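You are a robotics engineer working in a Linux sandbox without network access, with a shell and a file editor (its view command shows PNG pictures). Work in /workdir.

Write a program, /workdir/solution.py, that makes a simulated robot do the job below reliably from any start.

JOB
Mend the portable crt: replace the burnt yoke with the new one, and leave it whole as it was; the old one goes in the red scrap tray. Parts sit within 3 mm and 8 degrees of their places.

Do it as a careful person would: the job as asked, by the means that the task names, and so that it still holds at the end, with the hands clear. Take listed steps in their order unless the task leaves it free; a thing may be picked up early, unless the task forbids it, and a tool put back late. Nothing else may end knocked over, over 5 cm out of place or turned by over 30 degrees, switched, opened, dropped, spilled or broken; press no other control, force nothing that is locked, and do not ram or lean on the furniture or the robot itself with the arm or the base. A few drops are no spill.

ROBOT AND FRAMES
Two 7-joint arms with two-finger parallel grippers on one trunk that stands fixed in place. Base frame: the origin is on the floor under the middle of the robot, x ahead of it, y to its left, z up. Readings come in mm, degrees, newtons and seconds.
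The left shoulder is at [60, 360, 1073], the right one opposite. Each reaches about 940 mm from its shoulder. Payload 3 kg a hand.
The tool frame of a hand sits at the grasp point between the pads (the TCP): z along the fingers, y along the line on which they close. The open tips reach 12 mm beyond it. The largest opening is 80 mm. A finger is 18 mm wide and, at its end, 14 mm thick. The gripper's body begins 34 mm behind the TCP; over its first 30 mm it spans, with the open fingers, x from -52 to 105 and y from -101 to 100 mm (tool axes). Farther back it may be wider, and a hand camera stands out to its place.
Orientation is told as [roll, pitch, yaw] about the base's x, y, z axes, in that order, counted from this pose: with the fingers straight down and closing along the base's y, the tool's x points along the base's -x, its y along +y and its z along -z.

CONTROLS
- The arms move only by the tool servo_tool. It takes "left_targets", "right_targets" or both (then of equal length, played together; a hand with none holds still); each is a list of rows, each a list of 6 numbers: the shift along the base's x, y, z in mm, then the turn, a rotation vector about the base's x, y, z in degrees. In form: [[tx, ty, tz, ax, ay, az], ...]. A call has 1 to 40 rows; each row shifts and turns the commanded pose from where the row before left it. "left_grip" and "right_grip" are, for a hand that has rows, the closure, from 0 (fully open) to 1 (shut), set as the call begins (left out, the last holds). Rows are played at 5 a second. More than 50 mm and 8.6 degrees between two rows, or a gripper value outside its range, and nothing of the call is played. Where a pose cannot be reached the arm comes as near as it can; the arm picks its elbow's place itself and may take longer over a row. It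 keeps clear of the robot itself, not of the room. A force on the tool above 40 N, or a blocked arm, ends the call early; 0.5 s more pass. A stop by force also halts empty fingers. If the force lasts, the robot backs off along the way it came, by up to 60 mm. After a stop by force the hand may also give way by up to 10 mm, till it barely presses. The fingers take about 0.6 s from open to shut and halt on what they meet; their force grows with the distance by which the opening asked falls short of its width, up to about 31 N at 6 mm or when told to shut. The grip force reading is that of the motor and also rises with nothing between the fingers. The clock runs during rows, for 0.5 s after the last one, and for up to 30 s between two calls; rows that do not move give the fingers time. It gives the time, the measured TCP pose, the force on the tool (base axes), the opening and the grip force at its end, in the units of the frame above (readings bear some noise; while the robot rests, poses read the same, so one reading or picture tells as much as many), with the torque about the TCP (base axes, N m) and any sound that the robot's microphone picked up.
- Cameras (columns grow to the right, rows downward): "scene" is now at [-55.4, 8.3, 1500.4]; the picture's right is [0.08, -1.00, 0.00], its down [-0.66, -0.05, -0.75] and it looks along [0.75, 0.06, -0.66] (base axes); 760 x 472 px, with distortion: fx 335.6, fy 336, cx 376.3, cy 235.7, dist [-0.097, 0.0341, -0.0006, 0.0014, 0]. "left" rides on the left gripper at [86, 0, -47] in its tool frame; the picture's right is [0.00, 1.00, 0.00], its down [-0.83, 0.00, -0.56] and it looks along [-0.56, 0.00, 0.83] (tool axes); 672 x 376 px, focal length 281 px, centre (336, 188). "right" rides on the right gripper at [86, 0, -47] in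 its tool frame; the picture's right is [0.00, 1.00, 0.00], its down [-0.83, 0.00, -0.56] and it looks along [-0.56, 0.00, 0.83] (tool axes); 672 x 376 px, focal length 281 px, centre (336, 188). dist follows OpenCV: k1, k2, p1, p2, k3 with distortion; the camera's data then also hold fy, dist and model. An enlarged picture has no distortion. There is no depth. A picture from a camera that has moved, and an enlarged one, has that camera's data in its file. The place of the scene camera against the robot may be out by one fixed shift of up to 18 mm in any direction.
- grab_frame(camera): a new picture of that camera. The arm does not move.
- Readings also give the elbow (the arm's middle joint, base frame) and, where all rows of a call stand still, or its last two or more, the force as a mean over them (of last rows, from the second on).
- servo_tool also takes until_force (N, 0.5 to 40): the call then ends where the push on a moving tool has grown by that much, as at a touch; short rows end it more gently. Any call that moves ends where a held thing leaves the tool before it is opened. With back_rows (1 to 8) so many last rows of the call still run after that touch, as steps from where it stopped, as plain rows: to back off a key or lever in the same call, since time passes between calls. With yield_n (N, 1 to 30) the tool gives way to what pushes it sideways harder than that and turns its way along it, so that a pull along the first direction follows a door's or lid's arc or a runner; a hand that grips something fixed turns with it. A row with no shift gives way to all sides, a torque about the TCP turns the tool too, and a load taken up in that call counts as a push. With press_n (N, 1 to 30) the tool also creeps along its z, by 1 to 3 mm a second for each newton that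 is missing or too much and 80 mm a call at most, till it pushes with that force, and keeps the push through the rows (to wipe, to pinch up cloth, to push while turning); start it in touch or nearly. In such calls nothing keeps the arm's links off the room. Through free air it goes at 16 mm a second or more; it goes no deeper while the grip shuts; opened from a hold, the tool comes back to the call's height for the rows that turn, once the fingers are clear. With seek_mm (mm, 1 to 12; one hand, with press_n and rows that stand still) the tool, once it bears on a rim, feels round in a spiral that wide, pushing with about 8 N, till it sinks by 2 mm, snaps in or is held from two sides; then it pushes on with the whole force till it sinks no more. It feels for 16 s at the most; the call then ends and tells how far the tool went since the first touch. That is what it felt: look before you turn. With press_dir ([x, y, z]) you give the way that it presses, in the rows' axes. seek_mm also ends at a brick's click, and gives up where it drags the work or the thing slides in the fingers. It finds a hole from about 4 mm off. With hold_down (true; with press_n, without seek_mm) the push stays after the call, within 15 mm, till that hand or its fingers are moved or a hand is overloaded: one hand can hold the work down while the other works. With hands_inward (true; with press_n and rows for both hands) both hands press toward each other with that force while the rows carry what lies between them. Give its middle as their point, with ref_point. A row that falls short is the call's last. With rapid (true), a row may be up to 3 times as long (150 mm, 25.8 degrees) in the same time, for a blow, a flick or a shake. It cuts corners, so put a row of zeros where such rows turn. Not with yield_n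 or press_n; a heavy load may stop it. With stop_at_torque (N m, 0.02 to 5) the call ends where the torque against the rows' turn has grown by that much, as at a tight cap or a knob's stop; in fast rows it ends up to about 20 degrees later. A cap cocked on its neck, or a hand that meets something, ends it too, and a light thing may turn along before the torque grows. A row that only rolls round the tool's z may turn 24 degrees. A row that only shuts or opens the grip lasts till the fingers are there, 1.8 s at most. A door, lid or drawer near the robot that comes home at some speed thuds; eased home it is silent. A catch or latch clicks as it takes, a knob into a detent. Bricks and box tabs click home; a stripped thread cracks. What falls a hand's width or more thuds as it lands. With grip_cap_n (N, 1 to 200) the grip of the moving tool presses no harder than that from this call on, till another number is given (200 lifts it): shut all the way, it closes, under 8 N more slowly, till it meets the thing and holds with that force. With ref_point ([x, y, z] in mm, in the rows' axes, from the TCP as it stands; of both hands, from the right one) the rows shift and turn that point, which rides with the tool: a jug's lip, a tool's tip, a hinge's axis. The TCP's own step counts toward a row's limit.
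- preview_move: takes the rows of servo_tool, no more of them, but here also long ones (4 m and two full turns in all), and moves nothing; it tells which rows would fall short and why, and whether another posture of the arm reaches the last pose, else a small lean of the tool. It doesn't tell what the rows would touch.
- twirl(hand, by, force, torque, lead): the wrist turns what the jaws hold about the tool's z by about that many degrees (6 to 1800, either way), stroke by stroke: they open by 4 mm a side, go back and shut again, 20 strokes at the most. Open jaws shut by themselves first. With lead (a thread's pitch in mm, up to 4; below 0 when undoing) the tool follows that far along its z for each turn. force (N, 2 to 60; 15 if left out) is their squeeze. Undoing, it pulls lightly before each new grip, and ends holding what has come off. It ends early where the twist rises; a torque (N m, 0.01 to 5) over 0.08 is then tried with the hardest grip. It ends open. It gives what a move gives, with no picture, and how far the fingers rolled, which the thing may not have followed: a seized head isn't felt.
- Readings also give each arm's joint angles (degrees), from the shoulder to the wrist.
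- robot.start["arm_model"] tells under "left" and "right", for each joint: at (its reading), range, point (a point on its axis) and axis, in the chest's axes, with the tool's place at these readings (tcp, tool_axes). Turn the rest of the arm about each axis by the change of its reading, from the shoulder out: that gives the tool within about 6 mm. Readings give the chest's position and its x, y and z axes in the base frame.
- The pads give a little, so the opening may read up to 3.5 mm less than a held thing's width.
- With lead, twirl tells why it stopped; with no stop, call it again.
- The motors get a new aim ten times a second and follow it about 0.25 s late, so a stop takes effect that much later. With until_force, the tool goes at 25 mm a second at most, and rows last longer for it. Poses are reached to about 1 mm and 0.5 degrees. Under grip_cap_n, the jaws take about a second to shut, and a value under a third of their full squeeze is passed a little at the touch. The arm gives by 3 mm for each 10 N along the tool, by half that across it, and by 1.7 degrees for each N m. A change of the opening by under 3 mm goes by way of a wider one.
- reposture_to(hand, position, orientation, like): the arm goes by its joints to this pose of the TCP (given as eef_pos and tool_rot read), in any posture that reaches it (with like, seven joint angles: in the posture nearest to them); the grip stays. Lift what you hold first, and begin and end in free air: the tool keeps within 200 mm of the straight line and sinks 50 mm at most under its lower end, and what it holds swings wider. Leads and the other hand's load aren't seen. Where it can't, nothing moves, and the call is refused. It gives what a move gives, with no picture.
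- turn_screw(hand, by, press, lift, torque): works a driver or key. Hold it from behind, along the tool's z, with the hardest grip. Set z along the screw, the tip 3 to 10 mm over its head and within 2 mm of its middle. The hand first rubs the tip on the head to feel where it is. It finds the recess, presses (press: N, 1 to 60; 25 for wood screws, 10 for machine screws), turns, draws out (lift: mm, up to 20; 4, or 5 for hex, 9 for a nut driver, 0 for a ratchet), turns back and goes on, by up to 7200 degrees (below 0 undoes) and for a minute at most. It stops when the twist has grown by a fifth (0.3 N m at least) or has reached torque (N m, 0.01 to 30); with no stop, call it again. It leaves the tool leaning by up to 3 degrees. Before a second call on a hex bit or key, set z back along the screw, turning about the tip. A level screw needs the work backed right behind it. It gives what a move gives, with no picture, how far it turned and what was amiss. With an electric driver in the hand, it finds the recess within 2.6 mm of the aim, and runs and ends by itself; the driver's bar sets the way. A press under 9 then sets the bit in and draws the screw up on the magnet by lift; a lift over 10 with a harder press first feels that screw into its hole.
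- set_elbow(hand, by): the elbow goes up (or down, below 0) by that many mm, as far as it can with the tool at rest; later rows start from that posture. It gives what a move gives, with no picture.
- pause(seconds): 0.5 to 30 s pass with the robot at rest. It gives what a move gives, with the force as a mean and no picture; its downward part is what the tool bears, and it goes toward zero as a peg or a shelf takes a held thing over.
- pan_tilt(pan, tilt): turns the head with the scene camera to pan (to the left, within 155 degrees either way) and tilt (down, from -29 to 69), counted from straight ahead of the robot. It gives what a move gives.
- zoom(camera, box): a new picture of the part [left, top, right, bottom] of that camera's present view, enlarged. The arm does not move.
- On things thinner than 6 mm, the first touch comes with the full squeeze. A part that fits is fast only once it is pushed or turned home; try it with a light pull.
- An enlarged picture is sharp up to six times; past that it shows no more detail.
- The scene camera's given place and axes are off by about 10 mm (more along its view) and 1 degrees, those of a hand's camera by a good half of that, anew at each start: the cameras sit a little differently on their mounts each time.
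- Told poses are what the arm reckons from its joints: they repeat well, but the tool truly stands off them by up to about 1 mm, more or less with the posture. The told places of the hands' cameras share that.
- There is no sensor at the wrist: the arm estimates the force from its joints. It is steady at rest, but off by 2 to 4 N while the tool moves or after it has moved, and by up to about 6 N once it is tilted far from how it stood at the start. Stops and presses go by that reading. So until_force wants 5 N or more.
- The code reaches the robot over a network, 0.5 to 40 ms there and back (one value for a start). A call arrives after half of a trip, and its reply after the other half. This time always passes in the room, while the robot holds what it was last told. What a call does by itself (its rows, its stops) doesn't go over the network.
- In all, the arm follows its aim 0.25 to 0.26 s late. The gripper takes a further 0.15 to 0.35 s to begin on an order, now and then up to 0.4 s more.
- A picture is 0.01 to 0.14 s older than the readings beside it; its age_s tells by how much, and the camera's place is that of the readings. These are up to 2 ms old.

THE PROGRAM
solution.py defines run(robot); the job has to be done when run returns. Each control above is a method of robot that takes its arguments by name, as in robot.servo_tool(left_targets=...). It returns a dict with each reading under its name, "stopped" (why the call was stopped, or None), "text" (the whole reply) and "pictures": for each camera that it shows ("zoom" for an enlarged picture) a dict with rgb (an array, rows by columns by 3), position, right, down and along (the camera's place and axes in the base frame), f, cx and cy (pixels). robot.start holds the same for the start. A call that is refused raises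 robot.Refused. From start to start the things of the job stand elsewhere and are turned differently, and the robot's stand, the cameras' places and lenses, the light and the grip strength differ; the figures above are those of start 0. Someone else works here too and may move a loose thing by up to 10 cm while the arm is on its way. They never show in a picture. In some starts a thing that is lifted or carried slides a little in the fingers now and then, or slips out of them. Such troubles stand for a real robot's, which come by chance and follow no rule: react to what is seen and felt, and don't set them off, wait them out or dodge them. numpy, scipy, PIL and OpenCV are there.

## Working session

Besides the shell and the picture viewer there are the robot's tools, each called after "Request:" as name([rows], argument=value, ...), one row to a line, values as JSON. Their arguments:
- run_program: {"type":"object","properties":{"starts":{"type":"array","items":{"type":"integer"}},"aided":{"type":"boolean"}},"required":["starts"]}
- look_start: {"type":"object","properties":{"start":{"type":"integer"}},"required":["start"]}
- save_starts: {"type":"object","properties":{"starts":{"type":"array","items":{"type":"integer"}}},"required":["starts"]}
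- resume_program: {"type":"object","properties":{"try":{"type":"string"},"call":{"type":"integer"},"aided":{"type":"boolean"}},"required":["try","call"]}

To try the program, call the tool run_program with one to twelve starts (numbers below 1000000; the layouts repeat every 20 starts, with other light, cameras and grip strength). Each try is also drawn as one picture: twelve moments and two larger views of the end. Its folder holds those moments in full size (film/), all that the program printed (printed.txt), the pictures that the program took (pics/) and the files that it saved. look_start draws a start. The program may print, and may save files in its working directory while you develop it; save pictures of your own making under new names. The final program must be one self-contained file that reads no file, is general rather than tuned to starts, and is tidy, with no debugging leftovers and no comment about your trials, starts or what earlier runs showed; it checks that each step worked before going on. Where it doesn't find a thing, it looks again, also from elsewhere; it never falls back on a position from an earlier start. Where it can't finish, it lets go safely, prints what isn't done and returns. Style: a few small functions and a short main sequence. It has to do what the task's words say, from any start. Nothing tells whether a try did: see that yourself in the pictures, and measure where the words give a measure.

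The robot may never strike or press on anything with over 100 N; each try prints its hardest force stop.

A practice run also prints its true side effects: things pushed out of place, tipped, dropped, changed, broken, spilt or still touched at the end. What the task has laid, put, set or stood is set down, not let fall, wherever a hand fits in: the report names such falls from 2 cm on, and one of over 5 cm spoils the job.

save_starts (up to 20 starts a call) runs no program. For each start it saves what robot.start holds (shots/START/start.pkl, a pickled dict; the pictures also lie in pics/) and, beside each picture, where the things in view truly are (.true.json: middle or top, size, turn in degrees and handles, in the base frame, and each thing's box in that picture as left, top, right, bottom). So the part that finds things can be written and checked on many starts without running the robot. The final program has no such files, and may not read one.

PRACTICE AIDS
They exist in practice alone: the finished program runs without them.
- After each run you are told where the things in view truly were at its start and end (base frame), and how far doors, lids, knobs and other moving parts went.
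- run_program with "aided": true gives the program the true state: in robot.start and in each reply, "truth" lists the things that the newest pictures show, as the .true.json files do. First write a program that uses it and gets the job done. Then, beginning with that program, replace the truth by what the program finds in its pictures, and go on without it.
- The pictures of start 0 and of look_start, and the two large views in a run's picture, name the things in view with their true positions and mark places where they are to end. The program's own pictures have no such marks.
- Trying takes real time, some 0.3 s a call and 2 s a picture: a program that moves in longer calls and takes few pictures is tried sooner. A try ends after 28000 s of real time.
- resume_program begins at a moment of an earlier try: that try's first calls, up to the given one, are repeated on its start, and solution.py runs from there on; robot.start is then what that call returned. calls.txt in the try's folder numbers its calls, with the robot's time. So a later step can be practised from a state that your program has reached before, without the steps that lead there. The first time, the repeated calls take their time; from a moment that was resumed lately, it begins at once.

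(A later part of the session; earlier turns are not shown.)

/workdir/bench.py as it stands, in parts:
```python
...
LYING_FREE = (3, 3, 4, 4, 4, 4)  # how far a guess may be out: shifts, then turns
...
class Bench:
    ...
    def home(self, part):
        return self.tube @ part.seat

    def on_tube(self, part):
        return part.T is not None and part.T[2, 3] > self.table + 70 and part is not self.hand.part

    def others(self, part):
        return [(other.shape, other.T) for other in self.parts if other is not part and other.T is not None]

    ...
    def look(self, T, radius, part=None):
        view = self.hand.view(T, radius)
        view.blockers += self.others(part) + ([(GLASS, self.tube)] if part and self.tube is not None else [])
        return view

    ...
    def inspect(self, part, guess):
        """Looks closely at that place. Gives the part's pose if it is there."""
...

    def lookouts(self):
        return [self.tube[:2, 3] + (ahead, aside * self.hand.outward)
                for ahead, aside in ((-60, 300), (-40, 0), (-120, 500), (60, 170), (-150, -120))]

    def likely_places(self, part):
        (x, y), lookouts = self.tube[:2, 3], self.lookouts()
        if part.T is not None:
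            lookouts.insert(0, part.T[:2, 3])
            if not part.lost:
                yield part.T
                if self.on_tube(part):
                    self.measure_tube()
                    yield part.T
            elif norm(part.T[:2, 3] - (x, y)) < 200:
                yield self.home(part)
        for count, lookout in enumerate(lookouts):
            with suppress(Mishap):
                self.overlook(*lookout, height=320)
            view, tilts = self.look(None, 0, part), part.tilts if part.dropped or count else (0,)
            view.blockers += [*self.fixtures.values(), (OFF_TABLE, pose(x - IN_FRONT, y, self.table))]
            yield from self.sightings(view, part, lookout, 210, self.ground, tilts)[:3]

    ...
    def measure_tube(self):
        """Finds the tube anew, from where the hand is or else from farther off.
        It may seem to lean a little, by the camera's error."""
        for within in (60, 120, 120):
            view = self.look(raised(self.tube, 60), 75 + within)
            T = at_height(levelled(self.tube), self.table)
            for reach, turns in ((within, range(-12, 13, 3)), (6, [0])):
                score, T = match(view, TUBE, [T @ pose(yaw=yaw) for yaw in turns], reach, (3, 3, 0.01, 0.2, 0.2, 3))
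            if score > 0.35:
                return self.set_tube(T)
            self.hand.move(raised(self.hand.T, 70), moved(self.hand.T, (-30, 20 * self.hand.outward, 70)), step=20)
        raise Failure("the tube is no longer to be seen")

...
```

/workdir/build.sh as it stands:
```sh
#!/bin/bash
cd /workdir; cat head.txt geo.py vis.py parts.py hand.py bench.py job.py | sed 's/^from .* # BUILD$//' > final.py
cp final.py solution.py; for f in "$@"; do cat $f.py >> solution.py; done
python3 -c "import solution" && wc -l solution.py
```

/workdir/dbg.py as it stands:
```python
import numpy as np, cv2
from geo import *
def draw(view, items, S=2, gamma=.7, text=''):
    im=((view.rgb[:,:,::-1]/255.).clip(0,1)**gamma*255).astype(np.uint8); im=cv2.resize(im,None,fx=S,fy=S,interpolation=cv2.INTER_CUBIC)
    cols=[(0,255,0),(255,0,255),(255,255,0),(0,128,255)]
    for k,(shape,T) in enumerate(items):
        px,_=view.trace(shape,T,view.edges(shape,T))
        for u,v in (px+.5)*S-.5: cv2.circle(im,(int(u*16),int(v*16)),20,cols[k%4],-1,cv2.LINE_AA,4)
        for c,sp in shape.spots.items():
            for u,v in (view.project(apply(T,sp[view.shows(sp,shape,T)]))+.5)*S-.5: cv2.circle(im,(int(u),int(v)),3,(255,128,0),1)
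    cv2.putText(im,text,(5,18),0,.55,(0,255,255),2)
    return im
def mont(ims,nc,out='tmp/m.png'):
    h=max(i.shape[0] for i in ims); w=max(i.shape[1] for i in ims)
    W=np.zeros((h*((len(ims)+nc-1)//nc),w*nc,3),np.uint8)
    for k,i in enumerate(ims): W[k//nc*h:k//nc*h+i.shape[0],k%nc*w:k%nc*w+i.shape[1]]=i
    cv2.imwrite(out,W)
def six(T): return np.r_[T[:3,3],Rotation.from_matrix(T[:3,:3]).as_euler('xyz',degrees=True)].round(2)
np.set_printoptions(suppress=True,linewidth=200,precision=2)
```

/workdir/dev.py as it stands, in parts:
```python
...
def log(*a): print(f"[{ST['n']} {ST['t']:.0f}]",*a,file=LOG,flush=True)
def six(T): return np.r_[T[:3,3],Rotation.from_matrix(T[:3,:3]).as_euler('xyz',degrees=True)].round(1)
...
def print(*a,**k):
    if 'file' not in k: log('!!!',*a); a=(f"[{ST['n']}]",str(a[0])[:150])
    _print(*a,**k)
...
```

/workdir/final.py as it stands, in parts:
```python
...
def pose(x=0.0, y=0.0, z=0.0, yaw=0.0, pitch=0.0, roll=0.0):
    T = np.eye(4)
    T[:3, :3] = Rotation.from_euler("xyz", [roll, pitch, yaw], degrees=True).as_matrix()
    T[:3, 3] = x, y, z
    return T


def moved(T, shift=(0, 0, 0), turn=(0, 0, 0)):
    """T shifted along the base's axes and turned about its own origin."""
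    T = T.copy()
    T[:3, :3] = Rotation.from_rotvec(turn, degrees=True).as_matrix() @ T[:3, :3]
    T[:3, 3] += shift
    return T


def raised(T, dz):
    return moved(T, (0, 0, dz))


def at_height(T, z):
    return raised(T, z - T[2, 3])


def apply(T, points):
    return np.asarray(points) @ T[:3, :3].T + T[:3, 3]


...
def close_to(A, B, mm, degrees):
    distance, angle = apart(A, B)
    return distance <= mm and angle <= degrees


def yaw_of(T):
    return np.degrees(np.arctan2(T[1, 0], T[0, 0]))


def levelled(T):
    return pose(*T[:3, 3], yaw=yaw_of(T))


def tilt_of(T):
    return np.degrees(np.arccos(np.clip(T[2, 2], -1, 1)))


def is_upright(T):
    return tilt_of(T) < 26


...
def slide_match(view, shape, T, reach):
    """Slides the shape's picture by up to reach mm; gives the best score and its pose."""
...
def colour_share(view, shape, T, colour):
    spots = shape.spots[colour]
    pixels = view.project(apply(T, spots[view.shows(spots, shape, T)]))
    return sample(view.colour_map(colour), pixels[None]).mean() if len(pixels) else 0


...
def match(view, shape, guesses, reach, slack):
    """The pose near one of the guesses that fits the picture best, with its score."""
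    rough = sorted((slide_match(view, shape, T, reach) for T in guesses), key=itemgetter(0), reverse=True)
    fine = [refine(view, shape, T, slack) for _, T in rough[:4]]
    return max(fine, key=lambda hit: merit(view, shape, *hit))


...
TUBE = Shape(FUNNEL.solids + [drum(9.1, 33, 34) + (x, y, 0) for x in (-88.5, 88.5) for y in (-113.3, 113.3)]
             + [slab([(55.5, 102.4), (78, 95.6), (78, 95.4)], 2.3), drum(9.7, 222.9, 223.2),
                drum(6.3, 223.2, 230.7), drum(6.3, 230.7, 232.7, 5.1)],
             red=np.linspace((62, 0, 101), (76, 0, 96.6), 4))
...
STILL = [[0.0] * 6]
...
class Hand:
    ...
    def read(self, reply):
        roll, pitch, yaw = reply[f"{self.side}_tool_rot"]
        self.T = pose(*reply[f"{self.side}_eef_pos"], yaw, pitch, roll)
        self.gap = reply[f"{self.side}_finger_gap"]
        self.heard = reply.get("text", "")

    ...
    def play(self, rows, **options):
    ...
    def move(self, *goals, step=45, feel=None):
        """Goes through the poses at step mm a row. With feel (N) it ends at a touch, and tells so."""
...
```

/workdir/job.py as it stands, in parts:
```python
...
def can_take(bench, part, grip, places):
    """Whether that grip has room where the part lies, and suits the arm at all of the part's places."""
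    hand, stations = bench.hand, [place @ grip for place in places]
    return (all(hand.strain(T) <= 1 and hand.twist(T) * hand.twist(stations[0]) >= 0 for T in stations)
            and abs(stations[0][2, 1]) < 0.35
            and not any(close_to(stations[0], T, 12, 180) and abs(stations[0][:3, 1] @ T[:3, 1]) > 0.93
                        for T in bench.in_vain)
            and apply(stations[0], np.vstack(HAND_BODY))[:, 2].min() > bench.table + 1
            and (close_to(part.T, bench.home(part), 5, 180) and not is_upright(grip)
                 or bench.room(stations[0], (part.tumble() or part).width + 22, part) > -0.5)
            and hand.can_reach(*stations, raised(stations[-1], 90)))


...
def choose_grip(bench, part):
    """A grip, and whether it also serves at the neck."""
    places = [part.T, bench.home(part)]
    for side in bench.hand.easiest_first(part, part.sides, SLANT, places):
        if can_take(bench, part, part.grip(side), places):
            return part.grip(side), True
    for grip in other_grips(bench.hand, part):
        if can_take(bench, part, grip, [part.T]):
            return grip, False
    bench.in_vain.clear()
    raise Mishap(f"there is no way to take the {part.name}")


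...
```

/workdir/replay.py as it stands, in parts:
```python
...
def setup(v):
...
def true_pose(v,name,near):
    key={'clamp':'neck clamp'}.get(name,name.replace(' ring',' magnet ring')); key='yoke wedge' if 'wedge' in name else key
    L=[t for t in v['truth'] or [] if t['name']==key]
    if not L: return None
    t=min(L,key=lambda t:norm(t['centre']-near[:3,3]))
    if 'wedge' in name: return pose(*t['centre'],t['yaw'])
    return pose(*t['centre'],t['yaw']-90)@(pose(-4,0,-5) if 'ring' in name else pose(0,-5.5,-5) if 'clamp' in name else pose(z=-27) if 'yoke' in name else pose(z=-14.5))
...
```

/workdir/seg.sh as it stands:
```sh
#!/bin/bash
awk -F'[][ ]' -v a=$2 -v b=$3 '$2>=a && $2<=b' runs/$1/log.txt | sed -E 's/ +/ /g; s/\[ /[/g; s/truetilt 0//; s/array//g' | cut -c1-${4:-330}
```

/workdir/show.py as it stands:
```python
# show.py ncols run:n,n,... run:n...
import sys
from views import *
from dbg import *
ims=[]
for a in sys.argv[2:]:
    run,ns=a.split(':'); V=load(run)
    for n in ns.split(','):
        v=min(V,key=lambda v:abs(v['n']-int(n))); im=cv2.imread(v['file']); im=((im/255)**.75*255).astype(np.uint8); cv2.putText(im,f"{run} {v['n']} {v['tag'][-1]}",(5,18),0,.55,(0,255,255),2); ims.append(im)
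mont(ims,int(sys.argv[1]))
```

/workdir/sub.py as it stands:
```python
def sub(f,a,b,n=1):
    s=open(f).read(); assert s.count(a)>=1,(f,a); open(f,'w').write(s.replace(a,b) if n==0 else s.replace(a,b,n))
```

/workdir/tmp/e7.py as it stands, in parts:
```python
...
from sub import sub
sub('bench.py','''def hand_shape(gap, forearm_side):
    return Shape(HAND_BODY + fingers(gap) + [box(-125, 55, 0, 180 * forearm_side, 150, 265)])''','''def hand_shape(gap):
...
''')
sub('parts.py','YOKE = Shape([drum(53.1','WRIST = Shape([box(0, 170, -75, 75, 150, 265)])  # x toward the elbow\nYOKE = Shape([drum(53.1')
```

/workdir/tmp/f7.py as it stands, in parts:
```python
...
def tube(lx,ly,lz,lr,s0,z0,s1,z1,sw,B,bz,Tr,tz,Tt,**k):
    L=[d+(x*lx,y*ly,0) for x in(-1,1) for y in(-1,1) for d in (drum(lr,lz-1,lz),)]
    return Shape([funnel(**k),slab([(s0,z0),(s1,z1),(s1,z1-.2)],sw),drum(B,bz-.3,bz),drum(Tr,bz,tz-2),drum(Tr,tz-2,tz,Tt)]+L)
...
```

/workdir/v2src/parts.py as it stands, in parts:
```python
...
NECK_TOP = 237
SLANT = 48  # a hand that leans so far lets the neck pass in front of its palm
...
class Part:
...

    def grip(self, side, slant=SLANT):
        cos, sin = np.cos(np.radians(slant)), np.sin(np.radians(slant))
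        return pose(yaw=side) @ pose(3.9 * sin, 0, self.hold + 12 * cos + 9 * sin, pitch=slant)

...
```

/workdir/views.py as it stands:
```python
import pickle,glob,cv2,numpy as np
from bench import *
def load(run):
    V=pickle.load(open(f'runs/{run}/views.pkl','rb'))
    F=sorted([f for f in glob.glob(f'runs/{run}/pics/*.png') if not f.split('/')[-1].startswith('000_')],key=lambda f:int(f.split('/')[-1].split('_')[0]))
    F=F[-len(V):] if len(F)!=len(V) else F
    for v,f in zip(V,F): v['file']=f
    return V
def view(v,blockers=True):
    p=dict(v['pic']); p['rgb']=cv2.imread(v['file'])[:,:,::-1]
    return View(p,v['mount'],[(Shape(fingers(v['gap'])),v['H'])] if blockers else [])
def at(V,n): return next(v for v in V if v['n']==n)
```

View /workdir/tmp/m.png

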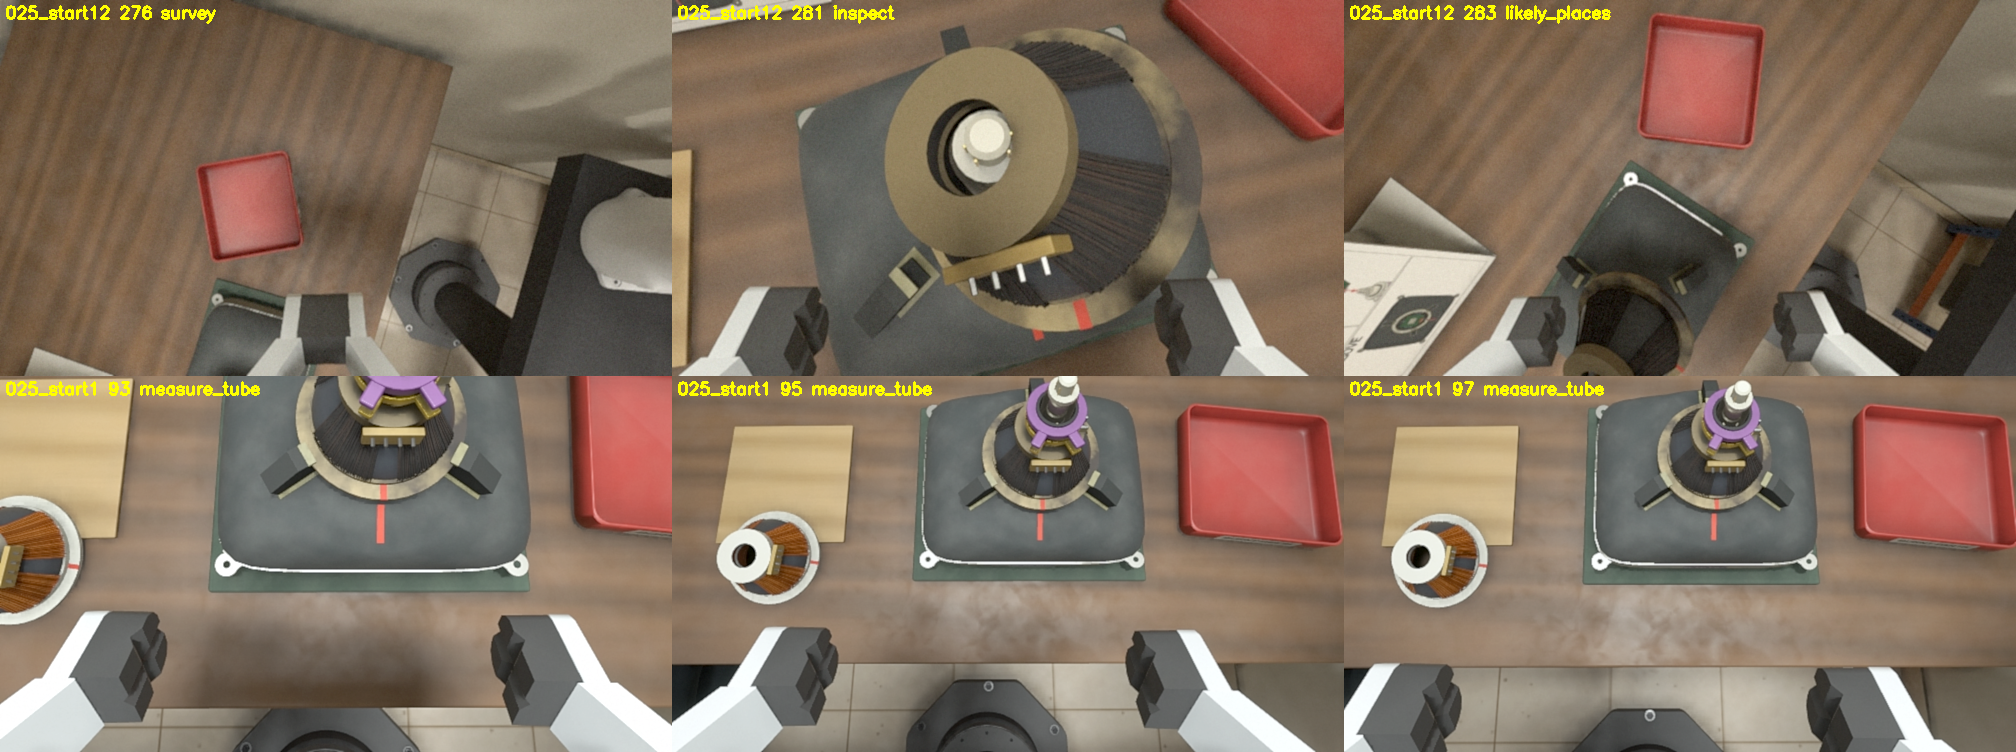

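```bash
cd /workdir && python3 - <<'E'
from sub import sub
sub('bench.py','''                yield part.T
                if self.on_tube(part):
                    self.measure_tube()
                    yield part.T
            elif norm(part.T[:2, 3] - (x, y)) < 200:
                yield self.home(part)
''','''                yield part.T
            if self.on_tube(part) and norm(part.T[:2, 3] - (x, y)) < 200:
                if not part.dropped:
                    self.measure_tube()
                yield self.home(part)
                yield self.perched(part)
''')
sub('bench.py','''    def lookouts(self):
''','''    def perched(self, part):
        """Of the poses in which the part may be caught on the neck's end, the one that fits the picture best."""
        end = pose(*apply(self.tube, (0, 0, NECK_TOP - 10)), yaw_of(part.T))
        leans = [moved(end, turn=(x, y, 0)) @ inv(part.hub) for x, y in product(range(-24, 25, 12), repeat=2)]
        return match(self.look(end, part.radius + 25, part), part.shape, leans, 8, LYING_FREE)[1]

    def lookouts(self):
''')
sub('bench.py','''    def others(self, part):
''','''    def round_neck(self, part):
        return norm((part.T @ part.hub)[:2, 3] - self.tube[:2, 3]) < 10

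    def others(self, part):
''')
sub('bench.py','''            for reach, turns in ((within, range(-12, 13, 3)), (6, [0])):
''','''            for reach, turns in ((within, range(-12, 13, 3)), (25, (0, -3, 3)), (6, [0])):
''')
sub('parts.py','''    def grip(self, side, slant=SLANT):
''','''    @property
    def hub(self):
        return pose(z=self.hold + 4)

    def grip(self, side, slant=SLANT):
''')
sub('job.py','(close_to(part.T, bench.home(part), 5, 180) and not is_upright(grip)','(bench.round_neck(part) and not is_upright(grip)')
sub('job.py','''    places = [part.T, bench.home(part)]
''','''    if bench.round_neck(part):
        part.T = levelled(part.T @ part.hub) @ inv(part.hub)  # if it hangs askew, the fingers will right it
    places = [part.T, bench.home(part)]
''')
E
cat > tmp/tb.py <<'E'
import sys; sys.path.insert(0,'.')
from replay import *
class Stop(Exception): pass
def stop(*a,**k): raise Stop
for s in (1,6,9,17,19):
    for v in [v for v in load(f'025_start{s}') if v['tag'][-1]=='measure_tube'][-3:]:
        b=setup(v); b.hand.move=stop; t=time.time()
        try: b.measure_tube(); print(s,v['n'],six(b.tube),round(time.time()-t,1))
        except Stop: print(s,v['n'],'-')
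v=at(load('025_start12'),281); b=setup(v); b.burnt.dropped=True
T=b.perched(b.burnt); print(six(T),six(T@b.burnt.hub),tilt_of(T)); T=b.inspect(b.burnt,T); print(six(T),tilt_of(T))
E
python3 tmp/tb.py
```

```text
1 93 -
1 95 [ 591.38  -47.05  739.63   -0.34    0.04 -179.8 ] 1.8
1 97 [ 591.22  -47.89  739.62   -0.33   -0.19 -179.9 ] 1.4
6 204 [ 689.84   -1.43  740.41    0.07   -0.06 -179.99] 1.4
6 206 [689.73  -1.66 740.41  -0.01  -0.19 179.99] 1.4
6 208 [ 690.3    -1.36  740.41   -0.11   -0.16 -179.92] 1.6
9 93 -
9 95 -
9 97 -
17 97 -
17 99 [689.93  -0.25 740.06  -0.08  -0.14 179.93] 1.6
17 101 [ 690.57    0.15  740.06   -0.29   -0.18 -180.  ] 1.4
19 93 -
19 95 -
19 97 -
[633.79  32.52 917.43  25.3   -5.76 176.58] [639.48  53.16 961.5   25.3   -5.76 176.58] 25.90586405129568
[633.77  32.53 917.47  25.08  -6.65 178.62] 25.89341995453803
```

```bash
cd /workdir && python3 - <<'E'
from sub import sub
s=open('bench.py').read()
a=s.index("        for within in (60, 120, 120):"); b=s.index("            if score > 0.35:")
open('bench.py','w').write(s[:a]+'''        for spread in (0, 80, 80):
            view, shifts = self.look(raised(self.tube, 60), 135 + spread), range(-spread, spread + 1, 40)
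            guesses = [at_height(levelled(self.tube), self.table) @ pose(x, y, 0, yaw)
                       for x, y, yaw in product(shifts, shifts, range(-12, 13, 3))]
            _, T = match(view, TUBE, guesses, 60, STANDING)
            score, T = match(view, TUBE, [T], 6, STANDING)
'''+s[b:])
sub('bench.py','HELD = ','STANDING = (3, 3, 0.01, 0.2, 0.2, 3)\nHELD = ')
E
python3 tmp/tb.py
cat > perch.py <<'E'

# ======== dev: let parts go just over the neck's end, off its axis
RNG=np.random.default_rng(int(time.time()*1000)%2**31); DONE=set()
def let_fall(bench,key):
    h=bench.hand; p=h.part
    if (p.name,key) in DONE: return
    DONE.add((p.name,key))
    if RNG.random()<(1 if 'yoke' in p.name else 0.3):
        a=RNG.uniform(0,6.3); r=RNG.uniform(8,24) if 'yoke' in p.name else RNG.uniform(1,6)
        h.move(bench.tube@pose(r*np.cos(a),r*np.sin(a),NECK_TOP+12)@h.grip,step=10)
        h.read(h.robot.servo_tool(**{h.side+'_targets':STILL*4,h.side+'_grip':1-(h.gap+14)/80}))
        log('!!! DROP',p.name,key,round(r),round(np.degrees(a)))
        h.play(STILL*4,**{h.side+'_grip':1})
_ph=push_home; _sd=set_down
def push_home(bench,part): let_fall(bench,'on'); return _ph(bench,part)
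def set_down(bench,goal):
    if bench.round_neck(bench.hand.part): let_fall(bench,'off')
    return _sd(bench,goal)
E
./build.sh dev perch blind
```

```text
1 93 -
1 95 [ 591.78  -47.15  739.63    0.1     0.95 -179.8 ] 0.9
1 97 -
6 204 -
6 206 -
6 208 -
9 93 -
9 95 -
9 97 -
17 97 -
17 99 -
17 101 -
19 93 -
19 95 -
19 97 -
[633.79  32.52 917.43  25.3   -5.76 176.58] [639.48  53.16 961.5   25.3   -5.76 176.58] 25.90586405129568
[633.77  32.53 917.47  25.08  -6.65 178.62] 25.89341995453803
1441 solution.py
```

```bash
cd /workdir && sed -i 's/b.hand.move=stop/b.hand.move=lambda *a,**k:0/; s/except Stop/except Failure/' tmp/tb.py && python3 tmp/tb.py | head -15
```

```text
1 93 [591.05 -48.34 739.63   0.02   0.08 179.92] 2.7
1 95 [ 591.78  -47.15  739.63    0.1     0.95 -179.8 ] 0.8
1 97 [ 591.23  -47.89  739.63   -0.32   -0.18 -179.9 ] 3.0
6 204 [ 689.84   -1.43  740.41    0.07   -0.06 -179.99] 3.1
6 206 [689.72  -1.66 740.41  -0.01  -0.2  179.99] 3.4
6 208 [ 690.29   -1.36  740.41   -0.12   -0.16 -179.92] 3.6
9 93 [638.91   0.1  740.74  -0.03  -0.14 179.88] 2.7
9 95 [639.64   0.3  740.74  -0.19  -0.1  179.89] 3.1
9 97 [640.     0.41 740.74  -0.17   0.   179.97] 3.1
17 97 [690.26  -0.15 740.06  -0.07  -0.06 179.93] 3.1
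17 99 [689.94  -0.24 740.06  -0.08  -0.14 179.93] 3.1
17 101 [690.57   0.17 740.06  -0.31  -0.18 180.  ] 3.4
19 93 [ 691.2   -46.96  740.27   -0.14    0.17 -179.7 ] 3.4
19 95 [ 691.14  -47.85  740.27    0.04   -0.02 -179.81] 3.4
19 97 [ 691.22  -47.81  740.27    0.02   -0.1  -179.74] 3.8
```

Request:
run_program(starts=[1,6,9,12,17,19], aided=true)

```text
start 1: the program ran to its end; ended at 1224 s after 526 calls; force stops 0; side effects: none; picture: runs/026_start1/film.png
truly, at the start (base frame, mm): new yoke middle [506.0, 246.0, 771.0], turned -8.0 degrees; yoke wedge middle [557.0, -106.0, 853.0], turned -120.0 degrees; yoke wedge middle [655.0, -50.0, 853.0], turned 0.0 degrees; yoke wedge middle [557.0, 6.0, 853.0], turned 120.0 degrees; yellow magnet ring middle [586.0, -50.0, 927.0], turned -90.0 degrees; purple magnet ring middle [586.0, -50.0, 937.0], turned -90.0 degrees; white magnet ring middle [586.0, -50.0, 947.0], turned -90.0 degrees; neck clamp middle [590.0, -56.0, 917.0], turned -90.0 degrees; socket board middle [590.0, -50.0, 979.0], turned -90.0 degrees; burnt yoke middle [590.0, -50.0, 884.0], turned -90.0 degrees; scrap top [605.0, -322.0, 744.0], turned -96.0 degrees; yoke board middle [599.0, 244.0, 743.0], turned -89.0 degrees; tube leaflet middle [890.0, 321.0, 873.0], turned -90.0 degrees
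truly, at the end (base frame, mm): new yoke middle [590.0, -50.0, 884.0], turned -89.0 degrees; yoke wedge middle [557.0, -107.0, 853.0], turned -120.0 degrees; yoke wedge middle [655.0, -50.0, 853.0], turned 0.0 degrees; yoke wedge middle [558.0, 6.0, 853.0], turned 120.0 degrees; yellow magnet ring middle [533.0, 427.0, 745.0], turned -44.0 degrees; purple magnet ring middle [654.0, 465.0, 745.0], turned -17.0 degrees; white magnet ring middle [475.0, 506.0, 745.0], turned -15.0 degrees; neck clamp middle [718.0, 125.0, 745.0], turned -57.0 degrees; socket board middle [575.0, 510.0, 754.0], turned -19.0 degrees; burnt yoke middle [604.0, -321.0, 771.0], turned -113.0 degrees; scrap top [605.0, -322.0, 744.0], turned -96.0 degrees; red scrap tray middle [605.0, -322.0, 756.0], turned -96.0 degrees
[114] Trying again: the purple ring slipped out of the fingers.
[163] Trying again: the yellow ring slipped out of the fingers.
[223] Trying again: wedge look spoilt.
[228] Trying again: wedge look spoilt.
[267] Trying again: wedge look spoilt.
[315] Trying again: the burnt yoke slipped out of the fingers.
[375] Trying again: the new yoke slipped out of the fingers.
[469] Trying again: there is no way to take the clamp.
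[478] Trying again: there is no way to take the clamp.
[487] Trying again: there is no way to take the clamp.
[496] Trying again: there is no way to take the clamp.
[505] Trying again: there is no way to take the clamp.
[514] Trying again: there is no way to take the clamp.
[523] Trying again: there is no way to take the clamp.
[524] Stopped: the clamp could not be put in its place. Not done: put back the clamp; put back the yellow ring; put back the purple ring; put back the white
real 1037 cpu 143

start 6: the program ran to its end; ended at 2030 s after 749 calls; force stops 0; side effects: yk card on the floor; picture: runs/026_start6/film.png
truly, at the start (base frame, mm): new yoke middle [669.0, 410.0, 772.0], turned -119.0 degrees; yoke wedge middle [657.0, -56.0, 853.0], turned -120.0 degrees; yoke wedge middle [755.0, 0.0, 853.0], turned 0.0 degrees; yoke wedge middle [657.0, 56.0, 853.0], turned 120.0 degrees; yellow magnet ring middle [686.0, 0.0, 927.0], turned -90.0 degrees; purple magnet ring middle [686.0, 0.0, 937.0], turned -90.0 degrees; white magnet ring middle [686.0, 0.0, 947.0], turned -90.0 degrees; neck clamp middle [690.0, -6.0, 917.0], turned -90.0 degrees; socket board middle [690.0, 0.0, 979.0], turned -90.0 degrees; burnt yoke middle [690.0, 0.0, 884.0], turned -90.0 degrees; scrap top [717.0, -332.0, 744.0], turned -91.0 degrees
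truly, at the end (base frame, mm): new yoke middle [690.0, 0.0, 884.0], turned -89.0 degrees; yoke wedge middle [656.0, -57.0, 853.0], turned -121.0 degrees; yoke wedge middle [755.0, -1.0, 853.0], turned 0.0 degrees; yoke wedge middle [657.0, 56.0, 853.0], turned 120.0 degrees; yellow magnet ring middle [686.0, -1.0, 927.0], turned -92.0 degrees; purple magnet ring middle [686.0, -1.0, 937.0], turned -89.0 degrees; white magnet ring middle [686.0, -1.0, 947.0], turned -90.0 degrees; neck clamp middle [690.0, -6.0, 917.0], turned -90.0 degrees; socket board middle [447.0, -492.0, 14.0], turned -20.0 degrees; burnt yoke middle [716.0, -332.0, 771.0], turned -127.0 degrees; scrap top [717.0, -332.0, 744.0], turned -91.0 degrees
[56] Trying again: the socket board slipped out of the fingers.
[197] Trying again: the yellow ring slipped out of the fingers.
[259] Trying again: wedge look spoilt.
[264] Trying again: wedge look spoilt.
[306] Trying again: wedge look spoilt.
[356] Trying again: the burnt yoke slipped out of the fingers.
[445] Trying again: the new yoke slipped out of the fingers.
[583] Trying again: the yellow ring slipped out of the fingers.
[670] Trying again: the white ring slipped out of the fingers.
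[747] Stopped: the socket board is nowhere to be seen. Not done: put back the socket board.
real 2089 cpu 584

start 9: the program ran to its end; ended at 1133 s after 393 calls; force stops 0; side effects: none; picture: runs/026_start9/film.png
truly, at the start (base frame, mm): new yoke middle [612.0, 226.0, 773.0], turned -107.0 degrees; yoke wedge middle [607.0, -56.0, 853.0], turned -120.0 degrees; yoke wedge middle [705.0, 0.0, 853.0], turned 0.0 degrees; yoke wedge middle [607.0, 56.0, 853.0], turned 120.0 degrees; yellow magnet ring middle [636.0, 0.0, 927.0], turned -90.0 degrees; purple magnet ring middle [636.0, 0.0, 937.0], turned -90.0 degrees; white magnet ring middle [636.0, 0.0, 947.0], turned -90.0 degrees; neck clamp middle [640.0, -6.0, 917.0], turned -90.0 degrees; socket board middle [640.0, 0.0, 979.0], turned -90.0 degrees; burnt yoke middle [640.0, 0.0, 884.0], turned -90.0 degrees; scrap top [653.0, -307.0, 744.0], turned -116.0 degrees
truly, at the end (base frame, mm): new yoke middle [644.0, 11.0, 961.0], turned -80.0 degrees; yoke wedge middle [602.0, -64.0, 850.0], turned -120.0 degrees; yoke wedge middle [715.0, 0.0, 850.0], turned 0.0 degrees; yoke wedge middle [604.0, 65.0, 850.0], turned 120.0 degrees; yellow magnet ring middle [524.0, 557.0, 745.0], turned -26.0 degrees; purple magnet ring middle [700.0, 507.0, 745.0], turned -36.0 degrees; white magnet ring middle [622.0, 555.0, 745.0], turned -30.0 degrees; neck clamp middle [527.0, 358.0, 745.0], turned -55.0 degrees; socket board middle [504.0, 281.0, 754.0], turned -65.0 degrees; burnt yoke middle [651.0, -308.0, 771.0], turned -126.0 degrees; scrap top [653.0, -307.0, 744.0], turned -116.0 degrees
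[172] Trying again: wedge look spoilt.
[177] Trying again: wedge look spoilt.
[218] Trying again: wedge look spoilt.
[265] Trying again: the burnt yoke slipped out of the fingers.
[352] Trying again: the new yoke slipped out of the fingers.
[391] Stopped: the new yoke is nowhere to be seen. Not done: fit the new yoke; push in the wedge at -60 degrees; push in the wedge at 180 degrees; push in t
real 1565 cpu 708

start 12: the program ran to its end; ended at 1557 s after 691 calls; force stops 0; side effects: none; picture: runs/026_start12/film.png
truly, at the start (base frame, mm): new yoke middle [630.0, 348.0, 773.0], turned -70.0 degrees; yoke wedge middle [607.0, -6.0, 853.0], turned -120.0 degrees; yoke wedge middle [705.0, 50.0, 853.0], turned 0.0 degrees; yoke wedge middle [607.0, 106.0, 853.0], turned 120.0 degrees; yellow magnet ring middle [636.0, 50.0, 927.0], turned -90.0 degrees; purple magnet ring middle [636.0, 50.0, 937.0], turned -90.0 degrees; white magnet ring middle [636.0, 50.0, 947.0], turned -90.0 degrees; neck clamp middle [640.0, 44.0, 917.0], turned -90.0 degrees; socket board middle [640.0, 50.0, 979.0], turned -90.0 degrees; burnt yoke middle [640.0, 50.0, 884.0], turned -90.0 degrees; scrap top [721.0, -229.0, 744.0], turned -64.0 degrees; red scrap tray middle [721.0, -229.0, 756.0], turned -64.0 degrees
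truly, at the end (base frame, mm): new yoke middle [640.0, 49.0, 884.0], turned -89.0 degrees; yoke wedge middle [607.0, -7.0, 853.0], turned -118.0 degrees; yoke wedge middle [705.0, 49.0, 853.0], turned 0.0 degrees; yoke wedge middle [606.0, 105.0, 853.0], turned 120.0 degrees; yellow magnet ring middle [636.0, 49.0, 927.0], turned -89.0 degrees; purple magnet ring middle [636.0, 49.0, 937.0], turned -90.0 degrees; white magnet ring middle [636.0, 49.0, 947.0], turned -90.0 degrees; neck clamp middle [640.0, 44.0, 917.0], turned -90.0 degrees; socket board middle [640.0, 49.0, 979.0], turned -90.0 degrees; burnt yoke middle [721.0, -231.0, 771.0], turned -119.0 degrees; scrap top [721.0, -229.0, 744.0], turned -64.0 degrees
[55] Trying again: the socket board slipped out of the fingers.
[197] Trying again: wedge look spoilt.
[202] Trying again: wedge look spoilt.
[241] Trying again: wedge look spoilt.
[288] Trying again: the burnt yoke slipped out of the fingers.
[351] Trying again: the new yoke slipped out of the fingers.
[510] Trying again: the yellow ring slipped out of the fingers.
[537] Trying again: the yellow ring slipped out of the fingers.
[600] Trying again: the purple ring slipped out of the fingers.
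[689] The yoke is replaced and the tube is whole again.
real 1449 cpu 213

start 17: the program ran to its end; ended at 1598 s after 720 calls; force stops 0; side effects: none; picture: runs/026_start17/film.png
truly, at the start (base frame, mm): new yoke middle [667.0, 230.0, 773.0], turned -138.0 degrees; yoke wedge middle [657.0, -56.0, 853.0], turned -120.0 degrees; yoke wedge middle [755.0, 0.0, 853.0], turned 0.0 degrees; yoke wedge middle [657.0, 56.0, 853.0], turned 120.0 degrees; yellow magnet ring middle [686.0, 0.0, 927.0], turned -90.0 degrees; purple magnet ring middle [686.0, 0.0, 937.0], turned -90.0 degrees; white magnet ring middle [686.0, 0.0, 947.0], turned -90.0 degrees; neck clamp middle [690.0, -6.0, 917.0], turned -90.0 degrees; socket board middle [690.0, 0.0, 979.0], turned -90.0 degrees; burnt yoke middle [690.0, 0.0, 884.0], turned -90.0 degrees; scrap top [765.0, -322.0, 744.0], turned -113.0 degrees
truly, at the end (base frame, mm): new yoke middle [690.0, 0.0, 884.0], turned -89.0 degrees; yoke wedge middle [657.0, -56.0, 853.0], turned -121.0 degrees; yoke wedge middle [755.0, 0.0, 853.0], turned -2.0 degrees; yoke wedge middle [657.0, 56.0, 853.0], turned 120.0 degrees; yellow magnet ring middle [687.0, -1.0, 927.0], turned -91.0 degrees; purple magnet ring middle [687.0, -2.0, 937.0], turned -89.0 degrees; white magnet ring middle [687.0, -1.0, 947.0], turned -91.0 degrees; neck clamp middle [690.0, -6.0, 917.0], turned -90.0 degrees; socket board middle [690.0, -1.0, 979.0], turned -90.0 degrees; burnt yoke middle [764.0, -323.0, 771.0], turned -127.0 degrees; scrap top [765.0, -322.0, 744.0], turned -113.0 degrees
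[112] Trying again: the purple ring slipped out of the fingers.
[161] Trying again: the yellow ring slipped out of the fingers.
[217] Trying again: wedge look spoilt.
[222] Trying again: wedge look spoilt.
[261] Trying again: wedge look spoilt.
[308] Trying again: the burnt yoke slipped out of the fingers.
[395] Trying again: the new yoke slipped out of the fingers.
[415] Trying again: the fingers shut to 59.7 mm, which is not the new yoke.
[594] Trying again: the yellow ring slipped out of the fingers.
[718] The yoke is replaced and the tube is whole again.
real 1402 cpu 191

start 19: the program ran to its end; ended at 1515 s after 686 calls; force stops 0; side effects: none; picture: runs/026_start19/film.png
truly, at the start (base frame, mm): new yoke middle [688.0, 292.0, 773.0], turned 161.0 degrees; yoke wedge middle [657.0, -106.0, 853.0], turned -120.0 degrees; yoke wedge middle [755.0, -50.0, 853.0], turned 0.0 degrees; yoke wedge middle [657.0, 6.0, 853.0], turned 120.0 degrees; yellow magnet ring middle [686.0, -50.0, 927.0], turned -90.0 degrees; purple magnet ring middle [686.0, -50.0, 937.0], turned -90.0 degrees; white magnet ring middle [686.0, -50.0, 947.0], turned -90.0 degrees; neck clamp middle [690.0, -56.0, 917.0], turned -90.0 degrees; socket board middle [690.0, -50.0, 979.0], turned -90.0 degrees; burnt yoke middle [690.0, -50.0, 884.0], turned -90.0 degrees; scrap top [736.0, -372.0, 744.0], turned -84.0 degrees; portable tube middle [690.0, -50.0, 862.0], turned -90.0 degrees; yoke board middle [673.0, 223.0, 743.0], turned -112.0 degrees
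truly, at the end (base frame, mm): new yoke middle [691.0, -51.0, 884.0], turned -89.0 degrees; yoke wedge middle [657.0, -106.0, 853.0], turned -121.0 degrees; yoke wedge middle [756.0, -51.0, 853.0], turned 0.0 degrees; yoke wedge middle [658.0, 6.0, 853.0], turned 121.0 degrees; yellow magnet ring middle [687.0, -51.0, 927.0], turned -90.0 degrees; purple magnet ring middle [687.0, -51.0, 937.0], turned -90.0 degrees; white magnet ring middle [687.0, -51.0, 947.0], turned -90.0 degrees; neck clamp middle [691.0, -56.0, 917.0], turned -90.0 degrees; socket board middle [691.0, -50.0, 979.0], turned -90.0 degrees; burnt yoke middle [735.0, -372.0, 771.0], turned -127.0 degrees; scrap top [736.0, -372.0, 744.0], turned -84.0 degrees
[54] Trying again: the socket board slipped out of the fingers.
[197] Trying again: wedge look spoilt.
[202] Trying again: wedge look spoilt.
[241] Trying again: wedge look spoilt.
[288] Trying again: the burnt yoke slipped out of the fingers.
[378] Trying again: the new yoke slipped out of the fingers.
[564] Trying again: the purple ring slipped out of the fingers.
[653] Trying again: the socket board slipped out of the fingers.
[684] The yoke is replaced and the tube is whole again.
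real 1400 cpu 192
```

```bash
cd /workdir; grep -E 'SHIFT|=== bring clamp' runs/026_start1/log.txt | tail -3; ./seg.sh 026_start1 466 469 200 | tail -4; for s in 1 6 9 12 17 19; do grep -E 'DROP .* yoke|see .* yoke True' runs/026_start$s/log.txt | grep -A1 DROP | grep -v '^--' | sed -E 's/ +/ /g; s/\[ /[/g' | cut -c1-130; done; python3 show.py 3 026_start9:362,363,365
```

```text
[246 550] !!! SHIFT 231
[459 1033] !!! SHIFT 87
[459 1033] === bring clamp
[467 1053] locate/set_gap l 4 [533.4 329.1 1159.8] [0 34 -99] e g 79.6 F [1.7 0.3 1.6] q [6 -14 9 124 -33 77 -74]
[468 1061] inspect/travel l 38 [691.2 168.1 860.3] [0 48 122] e [0.5 0.2 -0.6] g 79.6 F [-1.4 -4.3 0.9] q [-3 33 20 113 87 23 53]
[469 1061] see clamp True score 0.99 [] [715.3 129.8 739.4 1.4 0.4 -147.4] ERR [0.3 0.2 -0.6] yaw -0.4 
[469 1061] !!! Trying again: there is no way to take the clamp.
[313 699] !!! DROP burnt yoke off 19 239
[326 728] see burnt yoke True score 0.67 [1.0] [590.9 -51.4 857.1 -0.1 0. -164.3] ERR [0.9 -1.4 0.1] yaw -0.3 truetilt 0
[373 830] !!! DROP new yoke on 21 95
[384 859] see new yoke True score 0.58 [1.0, 1.0] [590.2 -49.2 858. 0.5 0.2 178.3] ERR [0.2 0.8 1. ] yaw 0.3 truetilt 0
[354 995] !!! DROP burnt yoke off 10 330
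[367 1025] see burnt yoke True score 0.68 [1.0] [688.8 -0.2 858. -0. -0.1 172.3] ERR [-1.2 -0.2 1. ] yaw 0.3 truetilt 0
[443 1195] !!! DROP new yoke on 12 155
[454 1221] see new yoke True score 0.65 [1.0, 1.0] [690.1 -0.9 858.7 -0.1 0.2 175.6] ERR [0.1 -0.9 1.7] yaw -0.4 truetilt 0
[263 611] !!! DROP burnt yoke off 19 263
[276 640] see burnt yoke True score 0.66 [1.0] [639.6 -1.6 857.2 -0.5 -0.2 -170.9] ERR [-0.4 -1.6 0.2] yaw 0.1 truetilt 0
[350 806] !!! DROP new yoke on 24 253
[366 844] see new yoke True score 0.46 [0.0, 1.0] [707.6 83. 741.1 3.3 -9.5 134.6] ERR [63.6 72. -192.9] yaw -55.4 truetilt 52
[286 670] !!! DROP burnt yoke off 19 146
[299 697] see burnt yoke True score 0.66 [1.0] [638.6 49.7 858.5 0. 0.4 -163.5] ERR [-0.4 -0.3 1.5] yaw -0.5 truetilt 0
[349 796] !!! DROP new yoke on 20 37
[360 825] see new yoke True score 0.60 [1.0, 1.0] [639.2 49. 858.8 0.3 -0.1 173.2] ERR [-0.8 -1. 1.8] yaw 0.2 truetilt 0
[306 706] !!! DROP burnt yoke off 10 207
[319 736] see burnt yoke True score 0.66 [1.0] [689.2 1. 858.6 0.1 -0. 167.5] ERR [-0.8 1. 1.6] yaw 0.5 truetilt 0
[393 906] !!! DROP new yoke on 17 40
[404 934] see new yoke True score 0.56 [0.35, 1.0] [689.8 0.7 858.3 0.4 -0.4 -150.5] ERR [-0.2 -0.3 1.3] yaw 38.5 truetilt 0
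[286 666] !!! DROP burnt yoke off 10 73
[302 698] see burnt yoke True score 0.68 [1.0] [684.1 -67.6 917. 25.2 -6.6 178.4] ERR [-3.9 -11.6 3. ] yaw -2.6 truetilt 26
[376 860] !!! DROP new yoke on 10 115
[387 890] see new yoke True score 0.60 [1.0, 0.97] [689.6 -51.7 859.2 -0.2 -0.3 -179.9] ERR [-0.4 -1.7 2.2] yaw 0.1 truetilt 0
```

View /workdir/tmp/m.png

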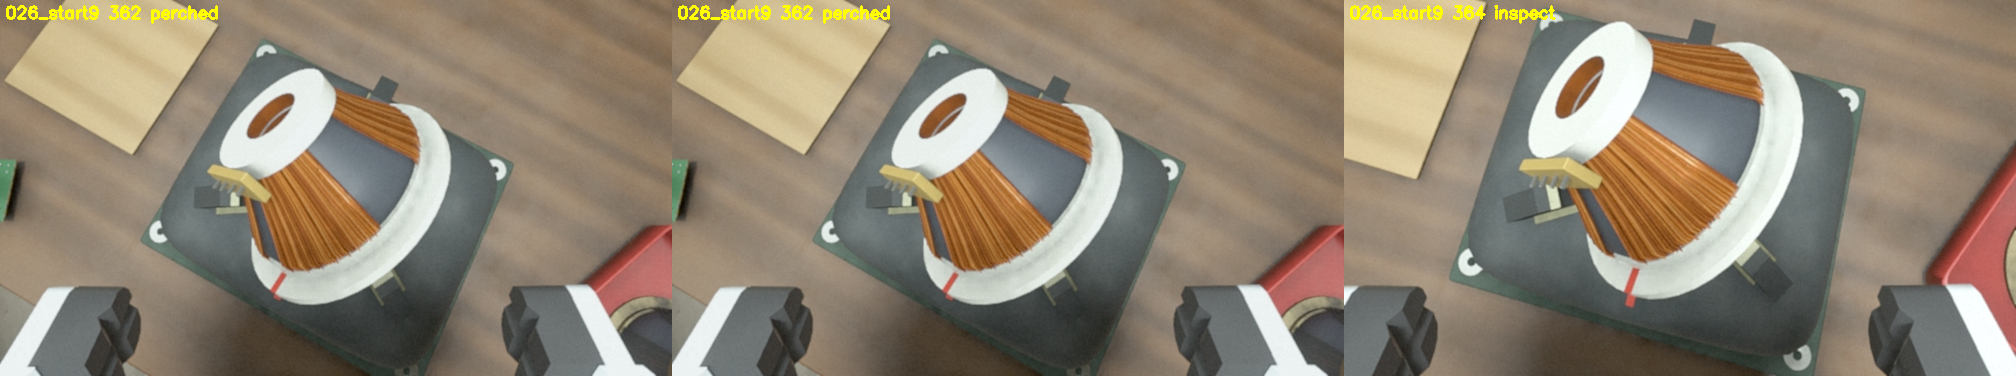

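```bash
cd /workdir && python3 - <<'E'
import glob,re,collections,numpy as np
N=collections.Counter()
for f in sorted(glob.glob('runs/0[12]*/log.txt')):
    if int(f[5:8])<16: continue
    prev=''
    for l in open(f):
        m=re.search(r'\[(\d+) .*see (.*) True score ([\d.]+) (\[.*?\]).*ERR \[(.*?)\] yaw (\S+) truetilt (\d+)',l)
        if m and 'inspect' in prev and int(m[7])<15 and np.linalg.norm([float(x) for x in m[5].split()])<9:
            N[m[2]]+=1
            if abs(float(m[6]))>4: print(f,m[1],m[2],m[3],m[4],m[6])
        prev='' if ' see ' in l else l
print(N)
E
cat > tmp/y2.py <<'E'
import sys; sys.path.insert(0,'.')
from replay import *
v=at(load('026_start17'),404); b=setup(v); p=b.new; w=b.look(None,0,p); G=true_pose(v,p.name,b.home(p))
_,T=match(w,p.shape,[G],3,LYING_FREE); print(six(T),_)
R=[(round(slide_match(w,p.shape,T@pose(yaw=y),3)[0],3),y) for y in range(-180,180,3)]; print(sorted(R)[::-1][:10])
s,F=match(w,p.shape,[T@pose(yaw=38)],3,LYING_FREE); print(s,[colour_share(w,p.shape,X,'red') for X in(T,F)])
mont([draw(w,[],1),draw(w,[(p.shape,T)],1),draw(w,[(p.shape,F)],1)],3)
E
python3 tmp/y2.py
```

```text
runs/026_start17/log.txt 404 new yoke 0.56 [0.35, 1.0] 38.5
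Counter({'socket board': 317, 'new yoke': 301, 'yellow ring': 203, 'clamp': 195, 'white ring': 191, 'purple ring': 189, 'burnt yoke': 106})
[689.76   0.69 858.34   0.58  -0.03 170.96] 0.5884033
[(0.948, 0), (0.801, -180), (0.78, 39), (0.773, 81), (0.757, -141), (0.749, 141), (0.749, 117), (0.748, 60), (0.747, -99), (0.744, -39)]
0.55857354 [np.float32(1.0), np.float32(0.35)]
```

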